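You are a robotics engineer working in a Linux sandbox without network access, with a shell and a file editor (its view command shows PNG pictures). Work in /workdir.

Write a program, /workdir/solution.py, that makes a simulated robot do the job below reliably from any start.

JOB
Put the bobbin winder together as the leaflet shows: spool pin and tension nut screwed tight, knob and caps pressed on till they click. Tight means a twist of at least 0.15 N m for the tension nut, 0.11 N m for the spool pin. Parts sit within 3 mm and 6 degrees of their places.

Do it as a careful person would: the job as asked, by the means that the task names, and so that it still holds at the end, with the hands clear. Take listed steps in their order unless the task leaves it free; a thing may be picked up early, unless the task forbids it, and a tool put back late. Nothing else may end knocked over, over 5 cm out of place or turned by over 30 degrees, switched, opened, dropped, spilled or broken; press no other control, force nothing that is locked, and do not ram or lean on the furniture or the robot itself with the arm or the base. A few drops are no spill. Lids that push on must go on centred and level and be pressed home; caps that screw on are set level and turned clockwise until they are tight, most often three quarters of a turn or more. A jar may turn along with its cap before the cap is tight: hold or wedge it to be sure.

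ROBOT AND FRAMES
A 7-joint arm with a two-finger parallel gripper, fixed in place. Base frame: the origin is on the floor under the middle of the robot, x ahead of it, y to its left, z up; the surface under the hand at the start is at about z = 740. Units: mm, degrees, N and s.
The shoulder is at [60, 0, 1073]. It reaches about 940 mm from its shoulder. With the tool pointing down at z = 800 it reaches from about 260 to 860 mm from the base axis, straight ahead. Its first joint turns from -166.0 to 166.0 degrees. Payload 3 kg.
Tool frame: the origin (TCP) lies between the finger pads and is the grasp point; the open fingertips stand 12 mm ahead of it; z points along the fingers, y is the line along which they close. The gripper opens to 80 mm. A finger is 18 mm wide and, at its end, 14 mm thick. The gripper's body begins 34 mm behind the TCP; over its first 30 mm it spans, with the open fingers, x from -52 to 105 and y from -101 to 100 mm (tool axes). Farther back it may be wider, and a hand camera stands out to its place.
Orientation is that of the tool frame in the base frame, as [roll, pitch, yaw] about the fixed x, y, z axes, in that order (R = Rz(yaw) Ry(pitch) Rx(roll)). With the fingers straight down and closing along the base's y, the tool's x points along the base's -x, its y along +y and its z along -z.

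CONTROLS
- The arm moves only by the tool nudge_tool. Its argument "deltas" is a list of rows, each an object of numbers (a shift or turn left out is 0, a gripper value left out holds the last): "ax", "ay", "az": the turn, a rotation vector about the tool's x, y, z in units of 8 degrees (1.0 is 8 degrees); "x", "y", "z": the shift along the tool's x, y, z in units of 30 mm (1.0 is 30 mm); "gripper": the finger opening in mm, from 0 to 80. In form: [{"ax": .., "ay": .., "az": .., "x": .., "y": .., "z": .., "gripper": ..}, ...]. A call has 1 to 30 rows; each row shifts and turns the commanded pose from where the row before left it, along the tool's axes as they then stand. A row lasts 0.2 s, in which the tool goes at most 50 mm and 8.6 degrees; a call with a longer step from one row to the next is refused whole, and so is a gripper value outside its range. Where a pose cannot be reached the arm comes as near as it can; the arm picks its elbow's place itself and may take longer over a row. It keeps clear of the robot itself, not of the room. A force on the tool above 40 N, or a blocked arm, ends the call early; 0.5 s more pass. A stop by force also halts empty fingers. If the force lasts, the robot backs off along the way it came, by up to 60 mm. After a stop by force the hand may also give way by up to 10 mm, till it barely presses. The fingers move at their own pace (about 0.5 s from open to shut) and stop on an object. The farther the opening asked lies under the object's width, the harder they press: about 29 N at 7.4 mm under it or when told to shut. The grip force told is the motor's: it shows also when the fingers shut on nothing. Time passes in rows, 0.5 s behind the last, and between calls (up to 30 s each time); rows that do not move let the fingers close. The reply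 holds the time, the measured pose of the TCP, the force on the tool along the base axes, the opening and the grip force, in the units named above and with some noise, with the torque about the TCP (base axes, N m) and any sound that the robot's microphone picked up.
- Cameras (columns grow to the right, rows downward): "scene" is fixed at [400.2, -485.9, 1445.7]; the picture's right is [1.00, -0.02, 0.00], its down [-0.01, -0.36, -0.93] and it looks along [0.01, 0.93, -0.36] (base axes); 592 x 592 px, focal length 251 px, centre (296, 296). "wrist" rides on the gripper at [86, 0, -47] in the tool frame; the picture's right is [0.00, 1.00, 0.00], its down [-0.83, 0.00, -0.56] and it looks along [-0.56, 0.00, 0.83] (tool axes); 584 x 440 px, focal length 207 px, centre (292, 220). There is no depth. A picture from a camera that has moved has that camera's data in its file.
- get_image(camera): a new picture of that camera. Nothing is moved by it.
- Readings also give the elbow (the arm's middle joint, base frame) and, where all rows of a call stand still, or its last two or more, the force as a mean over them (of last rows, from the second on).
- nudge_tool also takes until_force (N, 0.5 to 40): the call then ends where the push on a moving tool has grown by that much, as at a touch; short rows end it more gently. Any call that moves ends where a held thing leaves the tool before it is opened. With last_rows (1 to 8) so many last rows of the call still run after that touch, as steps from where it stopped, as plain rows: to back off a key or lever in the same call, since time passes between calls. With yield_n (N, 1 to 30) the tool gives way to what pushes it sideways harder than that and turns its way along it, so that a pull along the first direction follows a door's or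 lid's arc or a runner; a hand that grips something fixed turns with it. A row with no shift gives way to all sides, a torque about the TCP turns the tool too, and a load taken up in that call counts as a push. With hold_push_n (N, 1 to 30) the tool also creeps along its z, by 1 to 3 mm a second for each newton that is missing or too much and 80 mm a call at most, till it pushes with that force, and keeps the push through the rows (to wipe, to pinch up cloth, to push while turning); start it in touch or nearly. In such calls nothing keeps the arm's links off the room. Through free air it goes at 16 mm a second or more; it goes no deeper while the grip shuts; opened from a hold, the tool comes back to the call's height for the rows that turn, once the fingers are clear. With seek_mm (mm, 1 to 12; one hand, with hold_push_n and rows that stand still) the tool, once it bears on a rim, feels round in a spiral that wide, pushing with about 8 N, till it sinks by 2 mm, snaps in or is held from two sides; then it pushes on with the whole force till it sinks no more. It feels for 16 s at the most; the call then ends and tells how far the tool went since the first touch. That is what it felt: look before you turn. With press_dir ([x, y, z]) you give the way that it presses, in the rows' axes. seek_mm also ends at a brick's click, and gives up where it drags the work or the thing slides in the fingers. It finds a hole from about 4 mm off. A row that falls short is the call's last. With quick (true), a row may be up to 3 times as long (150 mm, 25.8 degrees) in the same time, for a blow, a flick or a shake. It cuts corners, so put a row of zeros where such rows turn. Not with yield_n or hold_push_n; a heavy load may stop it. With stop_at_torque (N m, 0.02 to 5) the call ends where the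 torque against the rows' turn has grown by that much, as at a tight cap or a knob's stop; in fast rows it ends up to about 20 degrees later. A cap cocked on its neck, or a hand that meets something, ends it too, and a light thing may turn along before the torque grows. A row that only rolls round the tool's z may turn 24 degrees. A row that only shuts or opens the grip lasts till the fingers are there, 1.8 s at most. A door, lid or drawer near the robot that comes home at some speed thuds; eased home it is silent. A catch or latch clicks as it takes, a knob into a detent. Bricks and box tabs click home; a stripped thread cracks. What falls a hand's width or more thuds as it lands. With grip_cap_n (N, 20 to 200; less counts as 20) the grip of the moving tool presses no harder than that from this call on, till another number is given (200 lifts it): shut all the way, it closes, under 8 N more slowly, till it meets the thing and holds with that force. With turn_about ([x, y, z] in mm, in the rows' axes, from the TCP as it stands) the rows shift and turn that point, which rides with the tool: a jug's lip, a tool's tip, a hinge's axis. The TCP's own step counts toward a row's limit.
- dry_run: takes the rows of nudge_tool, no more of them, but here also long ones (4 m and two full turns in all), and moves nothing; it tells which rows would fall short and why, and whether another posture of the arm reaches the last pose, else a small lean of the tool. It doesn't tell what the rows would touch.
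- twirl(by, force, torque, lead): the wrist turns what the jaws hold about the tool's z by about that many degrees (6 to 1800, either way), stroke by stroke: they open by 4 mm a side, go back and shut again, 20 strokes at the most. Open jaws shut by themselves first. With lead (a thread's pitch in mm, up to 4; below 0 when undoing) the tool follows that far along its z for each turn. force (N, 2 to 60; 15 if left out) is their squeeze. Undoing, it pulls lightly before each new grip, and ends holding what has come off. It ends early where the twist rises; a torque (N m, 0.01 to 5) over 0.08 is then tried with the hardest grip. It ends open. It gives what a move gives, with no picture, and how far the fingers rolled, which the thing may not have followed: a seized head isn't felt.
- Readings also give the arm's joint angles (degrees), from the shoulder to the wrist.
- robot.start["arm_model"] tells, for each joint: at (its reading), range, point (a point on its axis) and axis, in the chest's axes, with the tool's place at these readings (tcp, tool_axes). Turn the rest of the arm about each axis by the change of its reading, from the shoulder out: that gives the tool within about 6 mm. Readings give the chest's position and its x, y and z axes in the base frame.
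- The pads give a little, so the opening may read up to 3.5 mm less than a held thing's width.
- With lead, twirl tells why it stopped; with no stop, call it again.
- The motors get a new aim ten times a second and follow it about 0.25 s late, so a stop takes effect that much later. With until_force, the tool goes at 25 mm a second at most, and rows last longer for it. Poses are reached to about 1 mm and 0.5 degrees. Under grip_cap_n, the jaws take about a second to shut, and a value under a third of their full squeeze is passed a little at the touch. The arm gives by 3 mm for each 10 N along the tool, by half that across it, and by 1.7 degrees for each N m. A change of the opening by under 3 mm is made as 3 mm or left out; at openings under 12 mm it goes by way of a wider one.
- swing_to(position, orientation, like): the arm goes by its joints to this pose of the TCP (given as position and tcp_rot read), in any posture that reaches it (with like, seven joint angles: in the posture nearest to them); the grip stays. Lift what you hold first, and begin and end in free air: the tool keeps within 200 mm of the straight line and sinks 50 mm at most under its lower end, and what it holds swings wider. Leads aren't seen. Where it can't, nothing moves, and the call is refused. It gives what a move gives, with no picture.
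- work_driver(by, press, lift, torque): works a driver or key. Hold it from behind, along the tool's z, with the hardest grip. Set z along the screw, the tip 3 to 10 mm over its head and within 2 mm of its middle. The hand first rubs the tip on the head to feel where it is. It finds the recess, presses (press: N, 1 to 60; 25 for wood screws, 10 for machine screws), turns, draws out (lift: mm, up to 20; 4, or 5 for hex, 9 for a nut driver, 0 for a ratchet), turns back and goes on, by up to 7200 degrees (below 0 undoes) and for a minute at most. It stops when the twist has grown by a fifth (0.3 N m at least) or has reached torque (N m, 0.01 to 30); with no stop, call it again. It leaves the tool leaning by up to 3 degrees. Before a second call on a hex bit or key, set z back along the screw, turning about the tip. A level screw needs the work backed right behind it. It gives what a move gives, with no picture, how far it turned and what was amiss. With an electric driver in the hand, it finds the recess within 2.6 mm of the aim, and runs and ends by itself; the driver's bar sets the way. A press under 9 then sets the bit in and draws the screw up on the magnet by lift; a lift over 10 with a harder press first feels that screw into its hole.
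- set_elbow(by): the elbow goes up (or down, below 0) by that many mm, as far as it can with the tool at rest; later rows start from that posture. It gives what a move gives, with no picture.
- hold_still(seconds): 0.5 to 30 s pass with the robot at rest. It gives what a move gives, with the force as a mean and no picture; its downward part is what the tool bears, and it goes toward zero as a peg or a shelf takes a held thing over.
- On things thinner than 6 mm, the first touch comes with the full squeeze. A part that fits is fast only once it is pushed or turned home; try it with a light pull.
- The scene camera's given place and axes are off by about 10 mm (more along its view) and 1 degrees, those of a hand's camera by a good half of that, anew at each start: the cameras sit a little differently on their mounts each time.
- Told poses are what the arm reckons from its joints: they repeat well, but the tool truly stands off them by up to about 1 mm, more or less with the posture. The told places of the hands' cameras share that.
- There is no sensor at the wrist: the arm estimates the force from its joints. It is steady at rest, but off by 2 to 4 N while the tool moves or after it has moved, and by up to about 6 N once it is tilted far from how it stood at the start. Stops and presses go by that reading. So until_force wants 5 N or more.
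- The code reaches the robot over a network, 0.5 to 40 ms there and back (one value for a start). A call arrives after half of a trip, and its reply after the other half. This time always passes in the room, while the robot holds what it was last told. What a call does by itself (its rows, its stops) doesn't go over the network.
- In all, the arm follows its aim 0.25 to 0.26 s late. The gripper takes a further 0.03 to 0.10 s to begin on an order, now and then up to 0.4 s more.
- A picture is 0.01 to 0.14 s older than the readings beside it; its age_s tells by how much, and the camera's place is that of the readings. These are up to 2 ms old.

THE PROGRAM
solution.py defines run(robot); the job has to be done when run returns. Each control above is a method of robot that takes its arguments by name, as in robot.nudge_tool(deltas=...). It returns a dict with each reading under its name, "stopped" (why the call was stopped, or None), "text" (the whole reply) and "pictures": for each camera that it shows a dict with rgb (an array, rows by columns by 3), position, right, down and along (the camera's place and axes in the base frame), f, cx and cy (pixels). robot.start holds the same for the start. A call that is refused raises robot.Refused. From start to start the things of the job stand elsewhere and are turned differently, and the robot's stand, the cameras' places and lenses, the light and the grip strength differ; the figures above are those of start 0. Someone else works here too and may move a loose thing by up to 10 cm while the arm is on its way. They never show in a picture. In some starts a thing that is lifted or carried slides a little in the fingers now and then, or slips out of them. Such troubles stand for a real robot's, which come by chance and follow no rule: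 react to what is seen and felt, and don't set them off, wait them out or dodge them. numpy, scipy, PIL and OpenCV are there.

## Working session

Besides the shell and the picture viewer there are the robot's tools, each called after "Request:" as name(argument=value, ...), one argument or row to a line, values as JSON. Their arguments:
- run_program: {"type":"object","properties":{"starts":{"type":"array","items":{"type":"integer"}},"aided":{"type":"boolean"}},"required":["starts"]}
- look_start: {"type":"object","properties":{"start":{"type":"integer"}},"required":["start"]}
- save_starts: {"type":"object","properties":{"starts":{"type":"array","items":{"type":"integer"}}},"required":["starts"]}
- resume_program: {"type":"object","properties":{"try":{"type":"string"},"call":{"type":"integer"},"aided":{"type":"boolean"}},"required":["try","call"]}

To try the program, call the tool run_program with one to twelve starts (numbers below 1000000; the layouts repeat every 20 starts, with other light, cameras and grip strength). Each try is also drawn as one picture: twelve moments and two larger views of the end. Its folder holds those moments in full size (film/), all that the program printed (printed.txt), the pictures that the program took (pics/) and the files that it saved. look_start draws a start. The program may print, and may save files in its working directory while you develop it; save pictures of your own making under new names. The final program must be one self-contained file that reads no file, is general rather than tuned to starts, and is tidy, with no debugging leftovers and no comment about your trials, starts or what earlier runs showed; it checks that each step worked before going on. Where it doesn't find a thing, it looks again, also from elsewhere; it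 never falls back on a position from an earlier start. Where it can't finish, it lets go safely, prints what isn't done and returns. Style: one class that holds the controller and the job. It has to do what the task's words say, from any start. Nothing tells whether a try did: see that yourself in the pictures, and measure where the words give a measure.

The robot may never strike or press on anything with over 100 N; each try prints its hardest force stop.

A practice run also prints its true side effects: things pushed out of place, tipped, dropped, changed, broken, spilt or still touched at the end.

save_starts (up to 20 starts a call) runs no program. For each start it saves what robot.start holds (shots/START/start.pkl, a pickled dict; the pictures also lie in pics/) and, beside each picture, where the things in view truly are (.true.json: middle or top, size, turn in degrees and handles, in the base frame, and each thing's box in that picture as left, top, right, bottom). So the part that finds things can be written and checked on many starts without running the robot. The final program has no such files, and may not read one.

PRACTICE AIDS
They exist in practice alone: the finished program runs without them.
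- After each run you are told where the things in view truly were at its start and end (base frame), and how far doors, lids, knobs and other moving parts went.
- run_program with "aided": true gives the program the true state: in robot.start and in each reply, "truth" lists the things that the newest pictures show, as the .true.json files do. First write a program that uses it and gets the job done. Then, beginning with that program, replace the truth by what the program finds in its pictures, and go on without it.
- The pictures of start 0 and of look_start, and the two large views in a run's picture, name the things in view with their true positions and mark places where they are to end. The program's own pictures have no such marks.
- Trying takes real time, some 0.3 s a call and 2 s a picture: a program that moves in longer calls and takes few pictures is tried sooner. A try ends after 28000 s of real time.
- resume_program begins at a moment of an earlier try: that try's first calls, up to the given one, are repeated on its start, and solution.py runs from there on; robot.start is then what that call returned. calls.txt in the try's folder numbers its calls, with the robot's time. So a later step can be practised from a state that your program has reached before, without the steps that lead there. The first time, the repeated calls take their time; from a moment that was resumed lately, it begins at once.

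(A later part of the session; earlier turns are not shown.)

```bash
cd /workdir && cat src/a_geom.py src/b_model.py
```

```text
"""Assembles the bobbin winder in the leaflet's order, guided by the wrist camera and by touch."""
from functools import cache
from itertools import product
from types import SimpleNamespace

import cv2
import numpy as np
from scipy.optimize import least_squares
from scipy.spatial.transform import Rotation

# ---------------------------------------------------------------------------- geometry

UP = np.array([0.0, 0.0, 1.0])
DOWN = np.diag([-1.0, 1.0, -1.0])


def vec(*values):
    return np.array(values, float)


def unit(v):
    return v / np.maximum(np.linalg.norm(v, axis=-1, keepdims=True), 1e-9)


def spun(rotation_vector):
    return Rotation.from_rotvec(rotation_vector, degrees=True).as_matrix()


def spin_of(axes):
    return Rotation.from_matrix(axes).as_rotvec(degrees=True)


def turn(axis, degrees):
    return spun(unit(np.asarray(axis, float)) * degrees)


def heading(v):
    return np.degrees(np.arctan2(v[1], v[0]))


def wrap(degrees):
    return (degrees + 180.0) % 360.0 - 180.0


def angle_between(a, b):
    return np.degrees(np.arccos(np.clip(a @ b, -1.0, 1.0)))


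def upright_to(axis):
    """The shortest turn that takes the vertical to axis."""
    return turn(np.cross(UP, axis) + (1e-9, 0, 0), angle_between(UP, axis))


def pose(origin, axes=np.eye(3)):
    return SimpleNamespace(origin=np.array(origin, float), axes=axes)


def place(frame, points):
    """Points given in a frame, in the frame's parent."""
    return frame.origin + np.asarray(points) @ frame.axes.T


def within(frame, points):
    """Points given in a frame's parent, in the frame."""
    return (np.asarray(points) - frame.origin) @ frame.axes


def compose(frame, inner):
    """A pose given in a frame, in the frame's parent."""
    return pose(place(frame, inner.origin), frame.axes @ inner.axes)


def relative(frame, outer):
    """A pose given in a frame's parent, in the frame."""
    return pose(within(frame, outer.origin), frame.axes.T @ outer.axes)


def inverse(frame):
    return relative(frame, pose((0, 0, 0)))


def shifted(at, by):
    return pose(at.origin + by, at.axes)


def raised(at, by):
    return shifted(at, UP * by)


def toward(start, goal, share):
    """The pose that lies that share of the straight way from start to goal."""
    leg = relative(start, goal)
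    return compose(start, pose(leg.origin * share, spun(spin_of(leg.axes) * share)))


def tilt_of(at):
    return angle_between(UP, at.axes[:, 2])


def grid(*axes):
    return np.stack(np.meshgrid(*axes, indexing="ij"), -1)


def project(view, points):
    """Pixel coordinates of points; what lies behind the camera lands far outside the picture."""
    q = (points - view.eye) @ view.axes
    pixels = view.f * q[..., :2] / np.maximum(q[..., 2:], 1.0) + view.centre
    return np.where(q[..., 2:] > 1.0, pixels, -1e4)


def sample(image, pixels, method=cv2.INTER_LINEAR):
    """Image values at an array of pixel coordinates; zero outside the picture."""
    flat = pixels.reshape(-1, 2).astype(np.float32)
    count = len(flat)
    padded = np.pad(flat, ((0, 1024 - count % 1024), (0, 0))).reshape(-1, 1024, 2)
    values = cv2.remap(image, padded, None, method)
    return values.reshape(-1, *image.shape[2:])[:count].reshape(*pixels.shape[:-1], *image.shape[2:])


def ramp(x, low, high):
    """Rises from 0 at low to 1 at high."""
    return np.clip((x - low) / (high - low), 0.0, 1.0)


# ---------------------------------------------------------------------------- the kit
# Kit frame: origin on the board under the middle of the winder's base plate,
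# x along the plate (to the right when facing the leaflet), y toward the leaflet, z up.

BOARD_Z = 748.0
TABLE = -8.0
PLATE = 20.0
PLATE_HALF = vec(110, 55)
PLATE_CORNER = 16.5
PLATE_FILLET = 4.0
MAT = ((-277, -161), (277, 168))
TABLE_BOX = ((-2000, -2000, -500), (2000, 2000, TABLE))
BOARD_BOX = ((-245, -105, -50), (245, 355, 0))
PLATE_BOX = ((-110, -55, -50), (110, 55, PLATE))
PLATE_BOX_WITH_PLAY = ((-112.5, -57.5, -50), (112.5, 57.5, PLATE))
RAIL_BOX = ((-63, 101, -50), (102, 109, 10))
NEIGHBOUR_BOXES = (((-900, -140, -50), (-362, 400, 45)), ((325, -100, -50), (900, 400, 40)))
FLAT_THINGS = np.array([TABLE_BOX, BOARD_BOX, PLATE_BOX_WITH_PLAY, RAIL_BOX, *NEIGHBOUR_BOXES], float)
LEAFLET = pose((0, 152.5, 4), turn((1, 0, 0), 60))
LEAFLET_SIZE = vec(420, 302)
SLOPING_THINGS = np.array([((-212, -3, -150), (212, 305, 0)), ((-900, 0, -200), (-370, 330, -40))], float)


def shape(*profile, **traits):
    """A solid of revolution. Its profile runs from bottom to top as (radius, height) pairs."""
    profile = np.array(profile, float)
    traits = dict(at=vec(0, 0, 0), extras=(), reversible=False) | traits
    return SimpleNamespace(profile=profile, radius=profile[:, 0].max(), height=profile[:, 1].max(), **traits)


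AXLE = shape((0, 0), (10.9, 0), (10.9, 3.8), (5, 3.8), (5, 37), (4, 38), (0, 38), at=vec(60, 0, PLATE))
SPINDLE_POST = shape((0, 0), (6.5, 0), (6.5, 3.8), (3, 3.8), (3, 21), (2, 22), (0, 22), at=vec(2.8, 0, PLATE))
TENSION_POST = shape((0, 0), (8, 0), (8, 23.7), (3, 23.7), (3, 61), (2, 62), (0, 62), at=vec(-40, -25, PLATE))
STUD = shape((0, 0), (3, 0), (3, 9.8), (2.2, 10.5), (0, 10.5), at=vec(-80, 20, PLATE))
POSTS = (AXLE, SPINDLE_POST, TENSION_POST, STUD)
CRANK_PIN = shape((0, 0), (3, 0), (3, 13), (2, 14), (0, 14), at=vec(34, 0, 12))
PEGS = [shape((0, 0), (3, 0), (3, 7), (0, 7), at=vec(x, y, 0))
        for x, y in ((-105, 105), (-165, 80), (160, 0), (160, -65))]

# The parts, the most distinctive first. rests: the tilts at which one lies still on a flat top. The pads take it
# between the heights of band, where it is girth wide; from above, with the TCP at the height grip.
PARTS = {
    "drive wheel": shape(
        (0, 12), (5.2, 12), (5.2, 0), (45, 0), (45, 12), (13, 12), (13, 25), (5.2, 25), (5.2, 13), (0, 13),
        extras=(CRANK_PIN,), colour="white", rests=(0,), band=(13, 25), girth=26, grip=25.5),
    "spool felt": shape(
        (0, 2), (3.3, 2), (3.3, 0), (20, 0), (20, 5), (3.3, 5), (3.3, 2.5), (0, 2.5),
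        reversible=True, colour="red", rests=(0,), band=(0, 5), girth=40, grip=12.5),
    "spool": shape(
        (0, 20), (4.4, 20), (4.4, 0), (16, 0), (16, 3), (15.1, 3), (15.1, 42), (16, 42), (16, 45), (4.4, 45),
        (4.4, 25), (0, 25),
        reversible=True, colour="orange with white", rests=(0, 90), band=(12, 45), girth=32, grip=36),
    "crank knob": shape(
        (0, 14), (3.2, 14), (3.2, 0), (6.8, 0), (6.8, 15.4), (9.3, 19.7), (9.3, 30.2), (8.5, 32.2), (6.5, 33), (0, 33),
        colour="red", rests=(0, 83), band=(20, 31), girth=18.6, grip=28),
    "winder spindle": shape(
        (0, 18), (3.3, 18), (3.3, 0), (12, 0), (12, 12), (7.9, 12), (7.9, 25.6), (3, 25.6), (3, 39), (2, 40), (0, 40),
        colour="brass or black", rests=(0, 90, 107), band=(13, 25.6), girth=16, grip=25.5),
    "tension nut": shape(
        (0, 7), (3.2, 7), (3.2, 0), (8, 0), (8, 4), (12.2, 4), (12.2, 14), (3.2, 14), (3.2, 8), (0, 8),
        colour="brass", rests=(0, 90), band=(4, 14), girth=25, grip=14),
    "hub cap": shape(
        (0, 10), (5.2, 10), (5.2, 0), (10.9, 0), (10.9, 9.8), (10.7, 10), (10.9, 10.4), (10.9, 12.6), (10.5, 13.7),
        (0, 14),
        colour="black", rests=(0, 90), band=(0, 13), girth=22, grip=14),
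    "spool cap": shape(
        (0, 10), (3.2, 10), (3.2, 0), (11.9, 0), (11.9, 9.8), (11.7, 10), (11.9, 10.4), (11.9, 12.6), (11.5, 13.7),
        (0, 14),
        colour="white", rests=(0, 90), band=(0, 13), girth=24, grip=14),
    "spool pin": shape(
        (0, 10), (3.2, 10), (3.2, 0), (9.8, 0), (10.9, 1.1), (10.9, 15.3), (9.8, 16.4), (3, 16.4), (3, 75), (2, 76),
        (0, 76),
        colour="grey", rests=(0, 98), band=(24, 66), girth=6, grip=50),
    "bobbin": shape(
        (0, 5), (3.3, 5), (3.3, 0), (12.6, 0), (12.6, 0.8), (4.4, 0.8), (4.4, 10.2), (12.6, 10.2), (12.6, 11),
        (3.3, 11), (3.3, 6), (0, 6),
        reversible=True, colour="grey", rests=(0, 90), band=(0, 11), girth=25, grip=13.5),
    "tension disc": shape(
        (0, 0), (13, 0), (13, 1.5), (7, 3.5), (3.3, 3.5), (3.3, 0.5), (0, 0.5),
        reversible=True, colour="grey", rests=(0,), band=(0, 2), girth=26, grip=12),
    "tension spring": shape(
        (0, 7), (4.8, 7), (4.8, 0), (6.3, 0), (6.3, 14.7), (4.8, 14.7), (4.8, 8), (0, 8),
        reversible=True, colour="grey", rests=(0, 90), band=(0, 14.5), girth=12.6, grip=14),
}


def leaflet_step(name, post, entry, seat, rest=None, finish=None):
    """Heights over the plate of a part's bottom: where it meets its post, where it ends, where it is let go."""
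    return SimpleNamespace(name=name, part=PARTS[name], post=post, entry=entry, seat=seat, rest=rest or seat,
                           finish=finish)


STEPS = (
    leaflet_step("drive wheel", AXLE, 38, 3.8),
    leaflet_step("hub cap", AXLE, 38, 28.8, 30.8, "press"),
    leaflet_step("winder spindle", SPINDLE_POST, 22, 3.8),
    leaflet_step("bobbin", SPINDLE_POST, 43.8, 29.4),
    leaflet_step("crank knob", CRANK_PIN, 29.8, 15.8, 17.8, "press"),
    leaflet_step("tension disc", TENSION_POST, 62, 23.7),
    leaflet_step("tension disc", TENSION_POST, 62, 27.2),
    leaflet_step("tension spring", TENSION_POST, 62, 30.7),
    leaflet_step("tension nut", TENSION_POST, 62, 45.7, 50.9, "screw by the rim"),
    leaflet_step("spool pin", STUD, 10.5, 0, 6, "screw by the shaft"),
    leaflet_step("spool felt", STUD, 76, 16.4, 34),
    leaflet_step("spool", STUD, 76, 21.4),
    leaflet_step("spool cap", STUD, 76, 66.4, 68.4, "press"),
)
WHEEL, KNOB = STEPS[0], STEPS[4]
WHEEL_FACE = PLATE + WHEEL.seat + CRANK_PIN.at[2]

# ---------------------------------------------------------------------------- the hand

CAMERA = vec(86, 0, -47)
FINGERTIP = 12.0
FINGER_BOXES = 6
CORNERS = grid(*[[0, 1]] * 3).reshape(8, 3)


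def hand_axes(yaw, lean=0.0):
    """Tool axes with the camera facing along yaw; a positive lean swings the fingertips that way."""
    return turn(UP, yaw) @ turn((0, -1, 0), lean) @ DOWN


def yaw_of(tool):
    """The way that the camera would face if the hand swung back to straight down."""
    return heading(-upright_to(-tool.axes[:, 2]).T @ tool.axes[:, 0])


def hand_boxes(width):
    """The hand as boxes in the tool frame: rows of lowest and highest corners, the fingers first."""
    w = width / 2
    finger = [((-9, w, -6), (9, w + 14.5, FINGERTIP)),
              ((-10, w + 7, -15), (10, w + 21, -6)),
              ((-10.5, w + 11, -34), (10.5, w + 27, -15))]
    other = [((a[0], -b[1], a[2]), (b[0], -a[1], b[2])) for a, b in finger]
    body = [((-19, -101, -45), (19, 101, -34)),
            ((-35, -104, -128), (35, 104, -45)),
            ((-52, -17, -80), (-28, 17, -44)),
            ((70, -18, -82), (105, 18, -45)),
            ((30, -27, -100), (80, 27, -50)),
            ((-55, -55, -290), (55, 55, -128))]
    return np.array(finger + other + body, float)
```

```bash
cd /workdir && cat src/c_calib.py src/d_fit.py src/f_room.py
```

```text
# ---------------------------------------------------------------------------- cameras


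def make_view(picture, frame, tool=None, width=80.0):
    """A picture with its camera's place in a frame. tool is the TCP's pose if the camera rides on the hand."""
    axes = frame.axes.T @ spun(spin_of(np.array([picture[k] for k in ("right", "down", "along")]).T))
    return SimpleNamespace(rgb=np.asarray(picture["rgb"], np.float32), f=picture["f"],
                           centre=vec(picture["cx"], picture["cy"]) - 0.5, tool=tool, width=width,
                           eye=within(frame, picture["position"]), axes=axes, told_axes=axes)


def apply_mount(view, mount):
    """Places a wrist camera by its mount: its offset from the TCP and its turn, both in its told axes."""
    view.eye = view.tool.origin + view.told_axes @ mount[:3]
    view.axes = view.told_axes @ spun(mount[3:])


def blot(mask, view, points):
    """Clears a mask where a view shows the hull of the points."""
    pixels = project(view, points)
    if abs(pixels).max() < 5000:
        cv2.fillConvexPoly(mask, cv2.convexHull(np.round(pixels).astype(np.int32)), 0)


def clear_of_hand(view, margin):
    """Mask of the pixels that the hand does not cover."""
    mask = np.ones(view.rgb.shape[:2], np.uint8)
    for box in hand_boxes(view.width)[:FINGER_BOXES + 1]:
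        blot(mask, view, place(view.tool, box[CORNERS, range(3)]))
    return cv2.erode(mask, np.ones((2 * margin + 1,) * 2), borderValue=0)


def match_plate(view, cell=5.0):
    """The best match of a teal plate on wood in a view in the robot's frame: a score (0 to 1) and the kit frame."""
    spots = grid(np.arange(-400, 950, cell), np.arange(-950, 950, cell), [BOARD_Z + PLATE - 4])[:, :, 0]
    log = np.log(cv2.GaussianBlur(view.rgb, (0, 0), 1) + 8)
    log -= np.median((log - log[..., 1:2]).reshape(-1, 3), 0)
    red, green, blue = np.moveaxis(sample(log, project(view, spots)), -1, 0)
    teal, wood = ramp(green - red, 0.3, 0.5), ramp(red - blue, 0.05, 0.2)
    window = grid(*[np.arange(-36, 37) * cell] * 2)
    best = (-1.0, None)
    for yaw in np.arange(0, 180, 3.0):
        outside = (abs(window @ turn(UP, yaw)[:2, :2]) - PLATE_HALF).max(-1)
        plate, ring = np.float32(outside < -2), np.float32((outside > 4) & (outside < 32))
        score = cv2.filter2D(teal, -1, plate / plate.sum()) * cv2.filter2D(wood, -1, ring / ring.sum())
        at = np.unravel_index(score.argmax(), score.shape)
        if score[at] > best[0]:
            away = 0 if turn(UP, yaw)[:, 1] @ spots[at] > 0 else 180
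            best = (score[at], pose((*spots[at][:2], BOARD_Z), turn(UP, yaw + away)))
    return best


def peak_offset(before, at, after):
    """Where the parabola through three neighbouring values peaks."""
    return np.clip(0.5 * (before - after) / np.minimum(before - 2 * at + after, -1e-9), -1, 1)


def track_leaflet(views, leaflet, reach, half=12):
    """Follows corners of the leaflet's print through the views. Rows: track, view, column, row, weight."""
    sheet = grid(np.arange(LEAFLET_SIZE[1]), np.arange(LEAFLET_SIZE[0]) - LEAFLET_SIZE[0] / 2)

    def on_sheet(along_up):
        return leaflet.origin + along_up[..., ::-1] @ leaflet.axes[:, :2].T

    flats, masks, scales = [], [], []
    for view in views:
        pixels = project(view, on_sheet(sheet))
        du, dv = np.gradient(pixels, axis=(0, 1))
        area = abs(du[..., 0] * dv[..., 1] - du[..., 1] * dv[..., 0])
        scale = area / np.sqrt((du ** 2 + dv ** 2).sum(-1) + 1e-9)
        flat = cv2.GaussianBlur(sample(np.log(view.rgb.mean(-1) + 10), pixels, cv2.INTER_CUBIC), (0, 0), 1.2)
        seen = sample(clear_of_hand(view, 4 + reach), pixels, cv2.INTER_NEAREST) & (scale > 0.35)
        flats.append(flat - cv2.GaussianBlur(flat, (0, 0), 5))
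        masks.append(cv2.erode(seen, np.ones((2 * half + 1,) * 2), borderValue=0))
        scales.append(np.minimum(scale, 1.0))
    flats = [np.pad(flat, reach) for flat in flats]
    rows, track = [], 0
    sharpest = np.argmax([mask * scale for mask, scale in zip(masks, scales)], 0)
    for i, (flat, mask) in enumerate(zip(flats, masks)):
        corners = cv2.goodFeaturesToTrack(flat[reach:-reach, reach:-reach], 80, 0.1, 14,
                                          mask=mask & (sharpest == i), blockSize=9)
        for x, y in [] if corners is None else corners[:, 0].astype(int):
            patch = flat[y + reach - half:y + reach + half + 1, x + reach - half:x + reach + half + 1]
            track += 1
            for j in [j for j, other in enumerate(masks) if other[y, x]]:
                window = flats[j][y - half:y + half + 2 * reach + 1, x - half:x + half + 2 * reach + 1]
                match = cv2.matchTemplate(window, patch, cv2.TM_CCOEFF_NORMED)
                r, c = np.unravel_index(match.argmax(), match.shape)
                if match[r, c] > 0.85 and 0 < r < 2 * reach and 0 < c < 2 * reach:
                    shift = vec(r + peak_offset(*match[r - 1:r + 2, c]), c + peak_offset(*match[r, c - 1:c + 2]))
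                    pixel = project(views[j], on_sheet(sheet[y, x] + shift - reach))
                    rows.append((track, j, *pixel, scales[j][y, x]))
    return np.array(rows).reshape(-1, 5)


def calibrate_mount(views, mount):
    """The wrist camera's mount that makes all views agree on the leaflet, and how well they then do."""
    tcps, cameras = np.array([view.tool.origin for view in views]), np.array([view.told_axes for view in views])
    guess = np.r_[mount, 0, 0, 0]

    def plane(x):
        return compose(LEAFLET, pose(UP * x[8], spun((x[6], x[7], 0))))

    def disagreement(x, rows):
        (track, i), weight, leaflet = rows[:, :2].T.astype(int), rows[:, 4], plane(x)
        eyes = within(leaflet, tcps + cameras @ x[:3])[i]
        rays = np.c_[(rows[:, 2:4] - views[0].centre) / views[0].f, np.ones(len(rows))]
        rays = np.einsum("nij,nj->ni", cameras[i], rays @ spun(x[3:6]).T) @ leaflet.axes
        hits = eyes[:, :2] - rays[:, :2] * eyes[:, 2:] / rays[:, 2:]
        means = np.transpose([np.bincount(track, h * weight ** 2) for h in hits.T])[track]
        errors = (hits - means / np.bincount(track, weight ** 2)[track, None]) * weight[:, None]
        return np.r_[errors.ravel(), (x - guess) * 0.02]

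    x = guess
    for reach, scale in ((16, 1.0), (5, 0.4), (3, 0.3)):
        rows = track_leaflet(views, plane(x), reach)
        if len(rows) < 100:
            return mount, np.inf
        fit = least_squares(disagreement, x, loss="cauchy", f_scale=scale, args=(rows,))
        x = fit.x
        for view in views:
            apply_mount(view, x[:6])
    return x[:6], np.median(abs(fit.fun))


# ---------------------------------------------------------------------------- fitting outlines to pictures


def lathe_outline(solid, eye, spacing):
    """Rims, creases and flanks of a solid of revolution seen from eye: points and directions along them."""
    profile, edge = solid.profile, np.diff(solid.profile, axis=0)
    length = np.hypot(*edge.T)
    normal = edge[:, ::-1] * (1, -1) / length[:, None]
    distance, bearing = np.hypot(*eye[:2]) + 1e-6, np.arctan2(eye[1], eye[0])
    rows = []
    for i in range(1, len(edge)):
        r, h = profile[i]
        angles = np.linspace(-np.pi, np.pi, max(int(2 * np.pi * r / spacing), 8), endpoint=False)
        below, above = [n[0] * (distance * np.cos(angles) - r) + n[1] * (eye[2] - h) > 0 for n in normal[i - 1:i + 1]]
        convex = edge[i - 1, 0] * edge[i, 1] > edge[i - 1, 1] * edge[i, 0]
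        sharp = normal[i - 1] @ normal[i] < 0.6
        rows += [(r, h, a, 0, 1, 0) for a in angles[(below != above) & convex | below & above & sharp]]
    for start, along, size, n in zip(profile, edge, length, normal):
        cosine = (start[0] - n[1] * (eye[2] - start[1]) / n[0]) / distance if n[0] > 1e-3 else 2
        count = max(int(size / spacing), 1) if abs(cosine) < 1 else 0
        rows += [(*(start + along * (j + 0.5) / count), side * np.arccos(cosine), along[0], 0, along[1])
                 for j in range(count) for side in (-1, 1)]
    r, h, angles, outward, around, upward = np.array(rows).T
    radial = np.c_[np.cos(angles + bearing), np.sin(angles + bearing), 0 * r]
    points = radial * r[:, None] + UP * h[:, None]
    tangents = radial * outward[:, None] + np.cross(UP, radial) * around[:, None] + UP * upward[:, None]
    return points, tangents


def inside(solid, points, margin=0.0):
    """Whether points lie within a solid of revolution, its bore included."""
    rising = np.flatnonzero(np.diff(solid.profile[:, 1]) > 0)
    r, h = solid.profile[np.c_[rising, rising + 1].ravel()].T
    return np.hypot(points[..., 0], points[..., 1]) < np.interp(points[..., 2], h, r, left=-9, right=-9) + margin


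def unhidden(points, tangents, eye, solids):
    """The points of an outline that none of the solids hides from eye."""
    sights = points[:, None] + unit(eye - points)[:, None] * np.geomspace(0.6, 90, 32)[:, None]
    seen = ~np.any([inside(solid, sights - solid.at, -0.15).any(1) for solid in solids], 0)
    return points[seen], tangents[seen]


def outline_of(solids, hiding=(), plate=False):
    """A function that gives what is seen of upright solids, and of the plate if asked, from behind the hiding ones."""
    def outline(eye, spacing):
        pieces = [plate_outline(eye, spacing)] if plate else []
        for solid in solids:
            points, tangents = lathe_outline(solid, eye - solid.at, spacing)
            pieces.append((points + solid.at, tangents))
        return unhidden(*map(np.concatenate, zip(*pieces)), eye, (*solids, *hiding))
    return outline


def plate_outline(eye, spacing):
    """The plate's rounded top edge wherever its side faces away from eye."""
    half = PLATE_HALF - PLATE_CORNER
    cores, outs = [], []
    for quarter in range(4):
        spin = turn(UP, 90 * quarter)
        reach, span = half[quarter % 2], half[1 - quarter % 2]
        cores += [spin @ (reach, y, 0) for y in np.arange(-span, span, 3 * spacing)]
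        outs += [spin[:, 0]] * (len(cores) - len(outs))
        outs += [spin @ turn(UP, a)[:, 0] for a in np.arange(0, 90, 12 * spacing)]
        cores += [spin @ (reach, span, 0)] * (len(outs) - len(cores))
    outs = np.array(outs)
    cores = np.array(cores) + outs * (PLATE_CORNER - PLATE_FILLET) + UP * (PLATE - PLATE_FILLET)
    along = np.cross(UP, outs)
    far = ((eye - cores) * outs).sum(1) < 0
    rim = cores + PLATE_FILLET * unit(np.cross(along, eye - cores))
    return rim[far], along[far]


def seen_outline(outline, at, view, spacing):
    """The part of an outline that a view shows: points, pixels, and the normals in space and in the picture."""
    points, tangents = outline(within(at, view.eye), spacing)
    points = place(at, points)
    normals = unit(np.cross(points - view.eye, tangents @ at.axes.T))
    pixels = project(view, points)
    seen = sample(view.clear, pixels, cv2.INTER_NEAREST) > 0
    return points[seen], pixels[seen], normals[seen], unit(normals[seen] @ view.axes[:, :2])


def nearest_edges(view, pixels, normals, reach):
    """How far along each normal the picture has an edge, and how distinct it is (0 to 1)."""
    offsets = np.arange(-reach - 0.75, reach + 0.76, 0.25)
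    line = pixels[:, None] + normals[:, None] * offsets[:, None]
    along = normals[:, None, ::-1] * (1, -1)
    colours = sum(sample(view.rgb, line + k * along, cv2.INTER_CUBIC) for k in (-1, 0, 1)) / 3
    contrast = np.linalg.norm(colours[:, 4:] - colours[:, :-4], axis=-1)
    before, at, after = contrast[:, :-2], contrast[:, 1:-1], contrast[:, 2:]
    offsets = offsets[3:-3]
    peaks = np.where((at >= before) & (at > after), at, 0)
    best = np.arange(len(pixels)), (np.sqrt(peaks) * np.exp(-(offsets / reach) ** 2)).argmax(1)
    distinct = ramp(peaks[best] * np.maximum(100 / (colours.mean((1, 2)) + 20), 1), 5, 22)
    return offsets[best[1]] + 0.25 * peak_offset(before[best], at[best], after[best]), distinct


def fit_outline(outline, guess, views, pivot, slack, reaches, spacing=1.0, frame=np.eye(3)):
    """Moves a pose till its outline lies on the pictures' edges. Returns it and the share that does so.

    slack holds the expected shifts (mm) and turns (degrees) of the guess, about the pivot, along the axes of frame."""
    both = np.kron(np.eye(2), frame)
    stiffness = both @ np.diag(4 / np.square(slack)) @ both.T
    state, at, support = np.zeros(6), guess, 0.0
    for reach in reaches:
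        rows = [np.empty((0, 8))]
        for view in views:
            points, pixels, normals, flat = seen_outline(outline, at, view, spacing)
            scale = view.f / ((points - view.eye) @ view.axes[:, 2]) / np.linalg.norm(normals @ view.axes[:, :2], axis=1)
            slopes = np.c_[normals, np.radians(np.cross(points - place(at, pivot), normals))] * scale[:, None]
            rows.append(np.c_[(slopes, *nearest_edges(view, pixels, flat, reach))])
        slopes, offsets, distinct = np.split(np.concatenate(rows), [6, 7], 1)
        offsets, distinct, change = offsets.ravel(), distinct.ravel(), np.zeros(6)
        for width in (reach, reach / 2, reach / 3, reach / 3):
            weighted = slopes.T * distinct / (1 + ((offsets - slopes @ change) / width) ** 2) ** 2
            change = np.linalg.solve(weighted @ slopes + stiffness, weighted @ offsets - stiffness @ state)
        state += change
        axes = spun(state[3:]) @ guess.axes
        at = pose(place(guess, pivot) + state[:3] - axes @ pivot, axes)
        support = (distinct * (abs(offsets - slopes @ change) < 0.6)).sum() / max(len(offsets), 30)
    return at, support


def fit_plate(solids, guess, views, enough=0.5, reach=7):
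    """The plate's pose near a guess, with the solids on it, and its support. Turned guesses follow, and others
    shifted by up to reach, until one fits well enough."""
    outline, best = outline_of(solids, plate=True), (guess, 0.0)
    shifts = sorted(grid(*[np.arange(-reach, reach + 1, 7)] * 2, [0]).reshape(-1, 3), key=np.linalg.norm)
    for shift, spin in product(shifts, (0, 3, -3)):
        at, _ = fit_outline(outline, compose(guess, pose(shift, turn(UP, spin))), views, UP * PLATE,
                            (8, 8, 0.5, 0.001, 0.001, 5), (10, 6, 6, 4, 3), 2.5)
        fit = fit_outline(outline, at, views, UP * PLATE, (3, 3, 1, 0.001, 0.001, 2), (3, 2, 1.5, 1.25, 1.25), 1.2)
        best = max(best, fit, key=lambda fit: fit[1])
        if best[1] > enough:
            break
    return best


# ---------------------------------------------------------------------------- room for the hand

ROOM_ENOUGH = 25.0


def box_gaps(points, boxes):
    """How far each point (columns) lies outside each box (rows), along the axis where that is most."""
    low, high, points = boxes[:, 0, :, None], boxes[:, 1, :, None], np.ascontiguousarray(points.T)
    return np.maximum(low - points, points - high).max(1)


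def box_edges(box, spacing):
    lines = [np.linspace(low, high, int((high - low) / spacing) + 2) for low, high in np.transpose(box)]
    edges = [grid(*[line if k == along else line[[0, -1]] for k, line in enumerate(lines)]) for along in range(3)]
    return np.concatenate([edge.reshape(-1, 3) for edge in edges])


def skin(solid, spacing=3.0):
    """Points over the surface of a solid of revolution and what is fixed to it."""
    rings = np.concatenate([np.linspace(a, b, int(np.linalg.norm(b - a) / (2 * spacing)) + 1, endpoint=False)
                            for a, b in zip(solid.profile, solid.profile[1:])])
    points = [(r * np.cos(a), r * np.sin(a), h) for r, h in rings
              for a in np.linspace(0, 2 * np.pi, int(2 * np.pi * r / spacing) + 1, endpoint=False)]
    return np.concatenate([points + solid.at] + [skin(extra, spacing) for extra in solid.extras])


SKINS = {name: skin(part) for name, part in PARTS.items()}
POST_SKINS = np.concatenate([skin(post) for post in POSTS])
FIXED_EDGES = np.concatenate([box_edges(box, 4) for box in FLAT_THINGS[1:]]
                             + [place(LEAFLET, box_edges(box, 8)) for box in SLOPING_THINGS]
                             + [skin(peg) for peg in PEGS])
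FIXED_EDGES = FIXED_EDGES[((FIXED_EDGES > (-520, -240, -1)) & (FIXED_EDGES < (520, 360, 400))).all(1)]


def hand_room(tool, boxes, things):
    """Free room (mm) at a tool pose: of the fingers from what is fixed, of the fingers from the points
    of things, and of the other boxes from both."""
    corners = place(tool, boxes[:, CORNERS, range(3)].reshape(-1, 3))
    fixed = np.minimum(box_gaps(corners, FLAT_THINGS).min(0), box_gaps(within(LEAFLET, corners), SLOPING_THINGS).min(0))
    bounds = np.array([[boxes[:, 0].min(0), boxes[:, 1].max(0)]])
    rooms = []
    for points in (FIXED_EDGES, things):
        points = within(tool, points)
        rooms.append(box_gaps(points[box_gaps(points, bounds)[0] < ROOM_ENOUGH], boxes).min(1, initial=ROOM_ENOUGH))
    fixed, loose = np.minimum(fixed.reshape(-1, 8).min(1), rooms[0]), rooms[1]
    return vec(fixed[:FINGER_BOXES].min(), loose[:FINGER_BOXES].min(), np.minimum(fixed, loose)[FINGER_BOXES:].min())
```

```bash
cd /workdir && cat src/g_find.py src/h_plan.py
```

```text
# ---------------------------------------------------------------------------- finding parts

SEARCH_AREA = (np.arange(-340, 310, 2.0), np.arange(-176, 200, 2.0))
LOOK_ALIKES = ("spool cap", "spool pin", "bobbin", "tension disc")
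LEAST_LIKENESS = 0.2


def thing(name, at, score=1.0):
    """A part in a certain pose, and how well the pictures show it there."""
    return SimpleNamespace(name=name, at=at, score=score)


def points_of(seen):
    return place(seen.at, SKINS[seen.name])


def middle_of(seen):
    return place(seen.at, UP * PARTS[seen.name].height / 2)


def wood_colour(views):
    """The board's colour as this camera shows it in this light (logarithms of red, green, blue)."""
    points = grid(np.r_[-235:-125:6, 125:235:6], np.r_[-95:30:6], [0]).reshape(-1, 3)
    seen = [sample(view.rgb, pixels)[sample(view.clear, pixels, cv2.INTER_NEAREST) > 0]
            for view in views for pixels in [project(view, points)]]
    return np.median(np.log(np.concatenate(seen) + 4), 0)


def over_mat(view):
    """Mask of the pixels that have the board or the mat behind them, and not the pale table or the leaflet."""
    rows, columns = view.rgb.shape[:2]
    pixels = grid(np.arange(rows), np.arange(columns))[..., ::-1]
    rays = np.dstack([(pixels - view.centre) / view.f, np.ones((rows, columns))]) @ view.axes.T
    hits = view.eye + rays * (TABLE - view.eye[2]) / np.minimum(rays[..., 2:], -1e-3)
    return ((hits[..., :2] > MAT[0]) & (hits[..., :2] < MAT[1])).all(-1)


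def describe(view, wood):
    """Adds to a view how well each pixel shows each colour, and the direction of its edges as a doubled angle."""
    smooth = cv2.GaussianBlur(view.rgb, (0, 0), 0.7)
    red, green, blue = np.moveaxis(np.log(smooth + 4) - wood, -1, 0).astype(np.float32)
    warm, yellow, light = red - green, green - blue, (red + green + blue) / 3
    grey = ramp(warm, -0.32, -0.23) * ramp(warm, 0.1, 0.02) * ramp(yellow, -0.06, -0.14)
    white = grey * ramp(light, -0.6, -0.1)
    black = ramp(warm, -0.34, -0.26) * ramp(warm, 0.2, 0.1) * ramp(yellow, -0.1, -0.18) * ramp(light, -0.3, -0.6)
    brass = ramp(warm, 0.5, 0.35) * ramp(yellow, 0.2, 0.45)
    orange = ramp(warm, 0.3, 0.5) * ramp(yellow, 0.2, 0.4)
    near_orange = cv2.dilate(cv2.blur(orange, (5, 5)), np.ones((101, 101)))
    telling = np.where(over_mat(view), 1, 0.12).astype(np.float32)
    view.colours = {"grey": grey * telling, "white": white * telling, "black": black, "brass": brass,
                    "brass or black": np.maximum(brass, black), "red": ramp(warm, 0.2, 0.45) * ramp(yellow, 0.35, 0.15),
                    "orange with white": np.maximum(orange, 0.7 * white * near_orange * telling)}
    log = np.log(smooth + 20)
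    dx, dy = cv2.Sobel(log, -1, 1, 0, scale=1 / 8), cv2.Sobel(log, -1, 0, 1, scale=1 / 8)
    doubled = np.dstack([(dx * dx - dy * dy).sum(-1), (2 * dx * dy).sum(-1)])
    view.edges = doubled / ((dx * dx + dy * dy).sum(-1, keepdims=True) + 0.07 ** 2)
    view.open = view.clear.astype(np.float32)


def hide_known(view, known):
    """Closes a view to the search where it shows known things. The wheel's face stays open: parts may lie on it."""
    for seen in known:
        if seen.name == WHEEL.name:
            pixels = seen_outline(outline_of([WHEEL.part, CRANK_PIN]), seen.at, view, 1.5)[1]
            for pixel in np.round(pixels).astype(int).tolist():
                cv2.circle(view.open, pixel, 3, 0, -1)
        else:
            blot(view.open, view, points_of(seen))


def ground(points):
    """Height of the table, board, plate, rail or wheel under points."""
    height, x, y = np.full(points.shape[:-1], TABLE), points[..., 0], points[..., 1]
    for low, high in (BOARD_BOX, PLATE_BOX, RAIL_BOX):
        height[(x > low[0]) & (x < high[0]) & (y > low[1]) & (y < high[1])] = high[2]
    height[np.hypot(x - AXLE.at[0], y - AXLE.at[1]) < WHEEL.part.radius] = WHEEL_FACE
    return height


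@cache
def appearance(name, count=48):
    """A part's outline about its middle for every 4 degrees between its axis and the line of sight:
    points, directions, lengths; and points that fill it."""
    part = PARTS[name]
    middle, points, tangents, lengths = UP * part.height / 2, [], [], []
    for angle in np.arange(2, 180, 4):
        sight = turn((0, 1, 0), angle) @ UP
        outline, along = outline_of([part])(middle + sight * 180, 0.8)
        length = np.cumsum(np.linalg.norm(np.cross(unit(along), sight), axis=1))
        chosen = np.searchsorted(length, (np.arange(count) + 0.5) / count * length[-1])
        points.append(outline[chosen] - middle)
        tangents.append(along[chosen])
        lengths.append(length[-1])
    cloud = np.random.default_rng(0).uniform(-1, 1, (4000, 3)) * (part.radius, part.radius, part.height / 2)
    filling = cloud[inside(part, cloud + middle, -1)][:count // 2]
    return np.float32(points), np.float32(tangents), np.array(lengths) / np.median(lengths), np.float32(filling)


def likeness(name, middles, axes, views, reach=290):
    """How well the views show a part at each of many middles and axes (about 0 to 1)."""
    points, tangents, lengths, filling = appearance(name)
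    edge, colour, weight = np.zeros((3, len(middles)))
    for view in views:
        distance = np.linalg.norm(view.eye - middles, axis=1)
        i = np.flatnonzero((distance < reach) & (sample(view.clear, project(view, middles), cv2.INTER_NEAREST) > 0))
        if len(i) == 0:
            continue
        sight = (view.eye - middles[i]) / distance[i, None]
        slant = np.clip(np.degrees(np.arccos(np.clip((sight * axes[i]).sum(1), -1, 1))) // 4, 0, 44).astype(int)
        across = unit(np.cross(axes[i], sight + 1e-6))
        frames = np.float32(np.stack([np.cross(across, axes[i]), across, axes[i]], 1) @ view.axes)
        origins = np.float32((middles[i] - view.eye) @ view.axes)[:, None]
        at, along, within_part = points[slant] @ frames + origins, tangents[slant] @ frames, filling @ frames + origins
        rays = at[..., :2] / at[..., 2:]
        pixels = rays * np.float32(view.f) + np.float32(view.centre)
        dx, dy = np.moveaxis(along[..., :2] - rays * along[..., 2:], -1, 0)
        cosine, sine = np.moveaxis(sample(view.edges, pixels), -1, 0)
        aligned = (cosine * (dy * dy - dx * dx) - sine * 2 * dx * dy) / (dx * dx + dy * dy + 1e-9)
        shown = sample(view.open, pixels, cv2.INTER_NEAREST)
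        filled = within_part[..., :2] / within_part[..., 2:] * np.float32(view.f) + np.float32(view.centre)
        share = (shown.mean(1) + 0.1) * (150 / distance[i]) ** 2
        edge[i] += (((aligned - 0.25) * shown).mean(1) / (shown.mean(1) + 0.1) * lengths[slant] + 0.25) * share
        colour[i] += (sample(view.colours[PARTS[name].colour], filled) * sample(view.open, filled)).mean(1) * share
        weight[i] += share
    x, _, ahead = within(LEAFLET, middles).T
    possible = (ahead > 0) | (abs(x) > LEAFLET_SIZE[0] / 2)
    return possible * np.maximum(edge, 0) * np.sqrt(colour / (weight + 0.05)) / (weight + 0.05)


def resting_axes(part):
    """Directions that a part's axis may have: standing, leaning on an edge, or fallen over."""
    spread = 48 if part.height > 60 else 20
    rings = [(tilt, 1 if tilt % 180 == 0 else spread) for tilt in part.rests] + [(17, 6), (33, 10)]
    return np.array([turn(UP, 360 * k / count) @ turn((0, 1, 0), tilt) @ UP for tilt, count in rings for k in range(count)])


def lowered(part, spots, axis):
    """Middles of a part with that axis, lowered onto the ground at spots."""
    rims = part.profile[part.profile[:, 0] > 2]
    rims = rims[cv2.convexHull(np.float32(rims), returnPoints=False).ravel()]
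    angles = np.radians(np.arange(0, 360, 45))
    frame = turn(UP, heading(axis)) @ turn((0, 1, 0), angle_between(UP, axis))
    hull = np.array([(r * np.cos(a), r * np.sin(a), h - part.height / 2) for r, h in rims for a in angles]) @ frame.T
    return np.c_[spots[:, :2], (ground(spots[:, None] * (1, 1, 0) + hull) - hull[:, 2]).max(1)]


def likely_spots(name, views, count):
    """The spots of the search area where the views best agree on a part's colour and on edges."""
    part, spots = PARTS[name], grid(*SEARCH_AREA, [0.0]).reshape(-1, 3)
    spots = spots[(spots[:, 1] < LEAFLET.origin[1]) | (abs(spots[:, 0]) > LEAFLET_SIZE[0] / 2)]
    points = spots + UP * (ground(spots) + min(part.radius, part.height * 0.7))[:, None]
    total, weight = np.zeros((2, len(spots)))
    for view in views:
        pixels, blur = project(view, points), 0.5 * part.radius
        busy = cv2.GaussianBlur(np.linalg.norm(view.edges, axis=-1) * view.open, (0, 0), blur + 4)
        coloured = cv2.GaussianBlur(view.colours[part.colour] * view.open, (0, 0), blur)
        share = sample(view.clear, pixels, cv2.INTER_NEAREST) * (150 / np.linalg.norm(points - view.eye, axis=1)) ** 4
        total += sample(np.sqrt(coloured * np.minimum(busy, 0.15)), pixels) * share
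        weight += share
    return spots[np.argsort(-total / (weight + 0.01))[:count]]


def polish(name, middle, axis, views):
    """Climbs from a rough middle and axis to the best likeness nearby; returns the part as it is then seen."""
    dice, part = np.random.default_rng(0), PARTS[name]
    for spread in (2.0, 1.4, 1.0, 0.6):
        middles = middle + dice.normal(0, spread, (200, 3)) * (1, 1, 0.6)
        axes = unit(axis + dice.normal(0, spread / max(part.height / 2, part.radius), (200, 3)))
        middles[0], axes[0] = middle, axis
        scores = likeness(name, middles, axes, views)
        middle, axis = middles[scores.argmax()], axes[scores.argmax()]
    return thing(name, pose(middle - axis * part.height / 2, upright_to(axis)), scores.max())


def search_part(name, views, spots, count=1):
    """The count best sightings of a part at or about the spots, each in another place."""
    part, sightings = PARTS[name], []
    axes = resting_axes(part)
    middles = np.array([lowered(part, spots, axis) for axis in axes])
    scores = np.array([likeness(name, row, np.tile(axis, (len(spots), 1)), views) for row, axis in zip(middles, axes)])
    for _ in range(count):
        near = np.linalg.norm(spots - spots[scores.max(0).argmax()], axis=1) < max(part.radius + 4, part.height / 2)
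        guesses = [(middles[i, (scores[i] * near).argmax()], axes[i]) for i in np.argsort(-(scores * near).max(1))[:5]]
        sightings.append(max((polish(name, *guess, views) for guess in guesses), key=lambda seen: seen.score))
        scores[:, near] = 0
    return sightings


def clash(a, b):
    """Whether two sightings take up the same space."""
    return any(inside(PARTS[one.name], within(one.at, points_of(other)), 1.0).mean() > 0.1
               for one, other in ((a, b), (b, a)))


def find_parts(names, views):
    """Those of the named parts that the views show. The look-alikes are each sought in several places,
    and the best set of sightings that do not clash is taken."""
    choices = [[]]
    for name, part in [(name, part) for name, part in PARTS.items() if name in names]:
        for seen, view in product(choices[0], views):
            if name not in LOOK_ALIKES or seen.name not in LOOK_ALIKES:
                blot(view.open, view, points_of(seen))
        spots = likely_spots(name, views, 1500 if part.colour in ("grey", "white") else 500)
        sightings = search_part(name, views, spots, 6 if name in LOOK_ALIKES else 1)
        for _ in range(names.count(name)):
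            choices += [choice + [seen] for choice in choices for seen in sightings
                        if not any(clash(seen, other) for other in choice)]
            choices = sorted(choices, key=lambda choice: sum(LEAST_LIKENESS - seen.score for seen in choice))[:20]
    return choices[0]


def shrunk(view, wood):
    """A near view at the coarser scale that searching needs."""
    small = SimpleNamespace(eye=view.eye, axes=view.axes, f=view.f / 2, centre=(view.centre - 0.5) / 2,
                            rgb=cv2.resize(view.rgb, None, fx=0.5, fy=0.5, interpolation=cv2.INTER_AREA))
    small.clear = cv2.resize(view.clear, small.rgb.shape[1::-1], interpolation=cv2.INTER_NEAREST)
    describe(small, wood)
    return small


def refit(seen, views, slack=(2, 2, 2, 8, 8, 8)):
    """A sighting after its outline has been fitted to near views."""
    part = PARTS[seen.name]
    reaches = (7, 4, 3, 2, 1.5, 1.25)
    return thing(seen.name, *fit_outline(outline_of([part]), seen.at, views, UP * part.height / 2, slack, reaches))


def tipped(seen, axes):
    """A sighting with other axes, turned about its middle."""
    return thing(seen.name, pose(middle_of(seen) - axes[:, 2] * PARTS[seen.name].height / 2, axes))


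def measure_part(seen, views, others, wood):
    """A part's exact pose from near views of the place where it was last seen, or None if it is not there."""
    part, coarse = PARTS[seen.name], [shrunk(view, wood) for view in views]
    for view in coarse:
        hide_known(view, others)

    def merit(fit):
        look = likeness(fit.name, middle_of(fit)[None], fit.at.axes[None, :, 2], coarse)[0]
        return fit.score * ramp(look, 0.1, 0.25)

    spots = middle_of(seen) + grid(*[np.arange(-20, 21, 2.0)] * 2, [0]).reshape(-1, 3)
    guesses = [seen, *search_part(seen.name, coarse, spots)]
    best = max((refit(guess, views) for guess in guesses), key=merit)
    for spread in np.degrees(vec(3, 1) / max(part.height / 2, part.radius)):
        leans = [turn(turn(UP, way)[:, 0], spread) for way in range(0, 360, 60)]
        best = max(best, *[refit(tipped(best, best.at.axes @ lean), views) for lean in leans], key=merit)
    resting = []
    for guess, rest in product((best, *guesses), part.rests):
        at = laid_on_ground(part, middle_of(guess), heading(guess.at.axes[:, 2]), rest)
        resting.append(refit(thing(seen.name, at), views, (3, 3, 0.3, 0.01, 0.01, 8)))
    resting = max(resting, key=merit)
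    if merit(best) > 0.2:
        enough = 0.55 if abs(tilt_of(best.at) - tilt_of(resting.at)) < 6 else 0.92
        return resting if merit(resting) > enough * merit(best) else best


def find_crank(wheel, handle, views, spins):
    """The wheel's pose, turned about its axis by about one of the spins so that its handle fits the views."""
    outline, slack = outline_of([shape(*handle.profile, at=CRANK_PIN.at)]), (0.7, 0.3, 0.3, 0.01, 0.01, 8)
    guesses = [pose(wheel.origin, wheel.axes @ turn(UP, spin)) for spin in spins]
    fits = [fit_outline(outline, at, views, vec(0, 0, 0), slack, (6, 4, 2, 1.25), 0.6, at.axes) for at in guesses]
    return max(fits, key=lambda fit: fit[1])


# ---------------------------------------------------------------------------- ways to hold a part


def crowding(room):
    """The cost of little room (as hand_room tells it); infinite where the hand would strike."""
    return np.exp(-room / (1, 3, 8)) @ (0.3, 1, 2.5) if (room > (-1, 0.8, 2)).all() else np.inf


def withdrawn(tool, by):
    """A tool pose moved upward, as steeply as it can go without the pads closing in on what is between them."""
    return pose(tool.origin + by * unit(UP - tool.axes[:, 1] * tool.axes[2, 1]), tool.axes)


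def way_in_cost(tool, width, things):
    """The cost of a tool pose and of the way down to it."""
    boxes = hand_boxes(width)
    cost = crowding(hand_room(tool, boxes, things))
    for by in (12, 30) if cost < np.inf else ():
        cost = max(cost, crowding(hand_room(withdrawn(tool, by), boxes, things)))
    return cost + ((180 - tilt_of(tool)) / 70) ** 4


def laid(part, middle, way, tilt):
    """The pose of a part with its top tilted toward a heading. Its x axis is the one that dips."""
    axes = turn(UP, way) @ turn((0, 1, 0), tilt)
    return pose(middle - axes[:, 2] * part.height / 2, axes)


def laid_on_ground(part, spot, way, tilt):
    return laid(part, lowered(part, spot[None], laid(part, spot, way, tilt).axes[:, 2])[0], way, tilt)


def readings(seen):
    """The poses that a sighting stands for, as far as the part's symmetry leaves a choice."""
    part, tilt, way = PARTS[seen.name], tilt_of(seen.at), heading(seen.at.axes[:, 2])
    if part.extras:
        return [seen.at]
    if part.reversible:
        leanings = [(way, tilt)] * bool(tilt < 125) + [(way + 180, 180 - tilt)] * bool(tilt > 55)
    else:
        leanings = [(way, tilt)] if tilt < 175 else [(way, tilt) for way in range(0, 360, 45)]
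    return [laid(part, middle_of(seen), *leaning) for leaning in leanings]


def swung(at, about, degrees):
    """A pose turned about the vertical through a point."""
    return compose(pose(about, turn(UP, degrees)), pose(at.origin - about, at.axes))


def clear_of_ground(tool, span):
    """A tool pose, raised as far as the fingertips need on their way to a part that wide."""
    corners = place(tool, grid((-9, 9), np.linspace(-1, 1, 5) * (20 + span / 2), (-6, FINGERTIP)).reshape(-1, 3))
    return raised(tool, max((ground(corners) + 1.3 - corners[:, 2]).max(), 0))


def is_long(part):
    return part.height > 3 * part.girth


# A hold is (cost, tool pose, the part's pose once it is gripped, the part's width across the open pads).


def holds_from_above(part, at):
    return [(0.0, compose(at, pose(UP * part.grip, hand_axes(yaw))), at, part.girth) for yaw in range(0, 360, 10)]


def holds_across(part, at, slants, cost=0.3, swing=0):
    """Holds with the hand at these angles to a part's axis, coming from the side opposite to its x axis.
    With a swing the pads close askew, and turn the part along with them if it is long."""
    (low, high), holds, span = part.band, [], part.girth
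    band, points = place(at, UP * np.linspace(low, high, 40)[:, None]), place(at, skin(part, 2.0)) if swing else None
    for slant, back, height in product(slants, (0, 1), np.linspace(low, high, 5)):
        axes = turn(UP, swing) @ at.axes @ (hand_axes(180, -slant) if back else hand_axes(0, slant))
        tool = pose(place(at, UP * height) - 3 * axes[:, 2], axes)
        if swing:
            x, y, z = within(tool, points).T
            between = y[(abs(x) < 9) & (z < FINGERTIP)]
            span, tool = np.ptp(between), compose(tool, pose((0, (between.max() + between.min()) / 2, 0)))
        tool = clear_of_ground(tool, span)
        x, _, z = within(tool, band).T
        length = ((abs(x) < 8.7) & (z > -5.7) & (z < FINGERTIP - 0.3)).mean() * (high - low)
        if length > 4 and span < 60:
            gripped = swung(at, tool.origin, swing) if swing and is_long(part) else at
            holds.append((cost + 3 * np.exp(-length / 6) + 0.005 * height, tool, gripped, span))
    return holds


def holds_standing(part, at):
    """Holds along a standing part's axis, and leaning ones for where those have no room."""
    sides = [compose(at, pose((0, 0, 0), turn(UP, way))) for way in range(0, 360, 15) if not part.extras]
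    return holds_from_above(part, at) + [hold for side in sides for hold in holds_across(part, side, (12, 30), 1.5)]


def holds_for_post(part, at):
    """Holds in which a part can be turned upright: a fallen one by a hand that leans one way, then the other."""
    tilt = tilt_of(at)
    if tilt < 25:
        return holds_standing(part, at)
    return holds_from_above(part, at) * bool(tilt < 55) + holds_across(part, at, np.arange(max(tilt - 54, 10), 77, 4))


def holds_for_moving(part, at):
    """Any holds that lift a part: also by its two ends, and askew ones, in which the pads turn a long part."""
    tilt = tilt_of(at)
    if tilt < 25:
        return holds_standing(part, at)
    if tilt > 150:
        return holds_across(part, at, (132, 136, 140))
    holds = holds_across(part, at, tilt - np.arange(-40, 51, 10))
    for swing in (15, -15, 30, -30, 45, -45) + (60, -60, 75, -75, 90) * (not is_long(part)):
        holds += holds_across(part, at, tilt - np.arange(-30, 31, 15), 0.8 + abs(np.sin(np.radians(2 * swing))), swing)
    return holds


def slides_free(name, start, goal, things):
    """Whether a part gets from one pose to another without running into things or into a step of the ground."""
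    points, hits = np.r_[things, FIXED_EDGES], []
    points = points[np.linalg.norm(points - start.origin, axis=1) < 150]
    for share in np.linspace(0, 1, 16):
        at = toward(start, goal, share)
        own = place(at, SKINS[name])
        hits.append((inside(PARTS[name], within(at, points), 0.5).sum(), (ground(own) - own[:, 2]).max() - 1.5))
    return (np.array(hits) <= np.maximum(hits[0], 0)).all()


def openness(spots, things):
    """How far each spot lies, seen from above, from things and from the edges of the ground."""
    points = np.r_[things, FIXED_EDGES[abs(FIXED_EDGES[:, 2]) < 30]][:, :2]
    return np.array([np.linalg.norm(points - spot[:2], axis=1).min() for spot in spots])


def open_spots(things, count):
    """The spots of the board that lie farthest from everything."""
    spots = grid(np.arange(-220, 221, 20.0), np.arange(-80, 121, 20.0), [0.0]).reshape(-1, 3)
    room, chosen = openness(spots, things) * (ground(spots) == 0), []
    for _ in range(count):
        chosen.append(spots[room.argmax()])
        room[np.linalg.norm(spots - chosen[-1], axis=1) < 35] = 0
    return np.array(chosen)


def slides(seen, things):
    """(cost, shift) of the straight slides that take a part out into the open, the best first."""
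    middle, options = middle_of(seen), []
    for way, length in product(range(0, 360, 15), (25, 45, 70, 100)):
        shift = turn(UP, way)[:, 0] * length
        level, later = ground(middle + np.outer((0, 1), shift))
        if slides_free(seen.name, seen.at, shifted(seen.at, shift), things):
            room = min(openness([middle + shift], things)[0], 50)
            options.append((abs(level - later) / 15 + length / 100 - room / 12, shift))
    return sorted(options, key=lambda option: option[0])


def fingertips_on(seen):
    """Tool poses with the lowest edge of the shut fingertips on top of a part, over its middle."""
    points, middle = points_of(seen), middle_of(seen)
    top = np.r_[middle[:2], points[np.linalg.norm((points - middle)[:, :2], axis=1) < 11, 2].max()]
    return [compose(pose(top, hand_axes(yaw, lean)), pose((-9 * np.sign(lean), 0, -FINGERTIP)))
            for yaw, lean in product(range(0, 360, 15), (0, 20, -20, 40, -40))]
```

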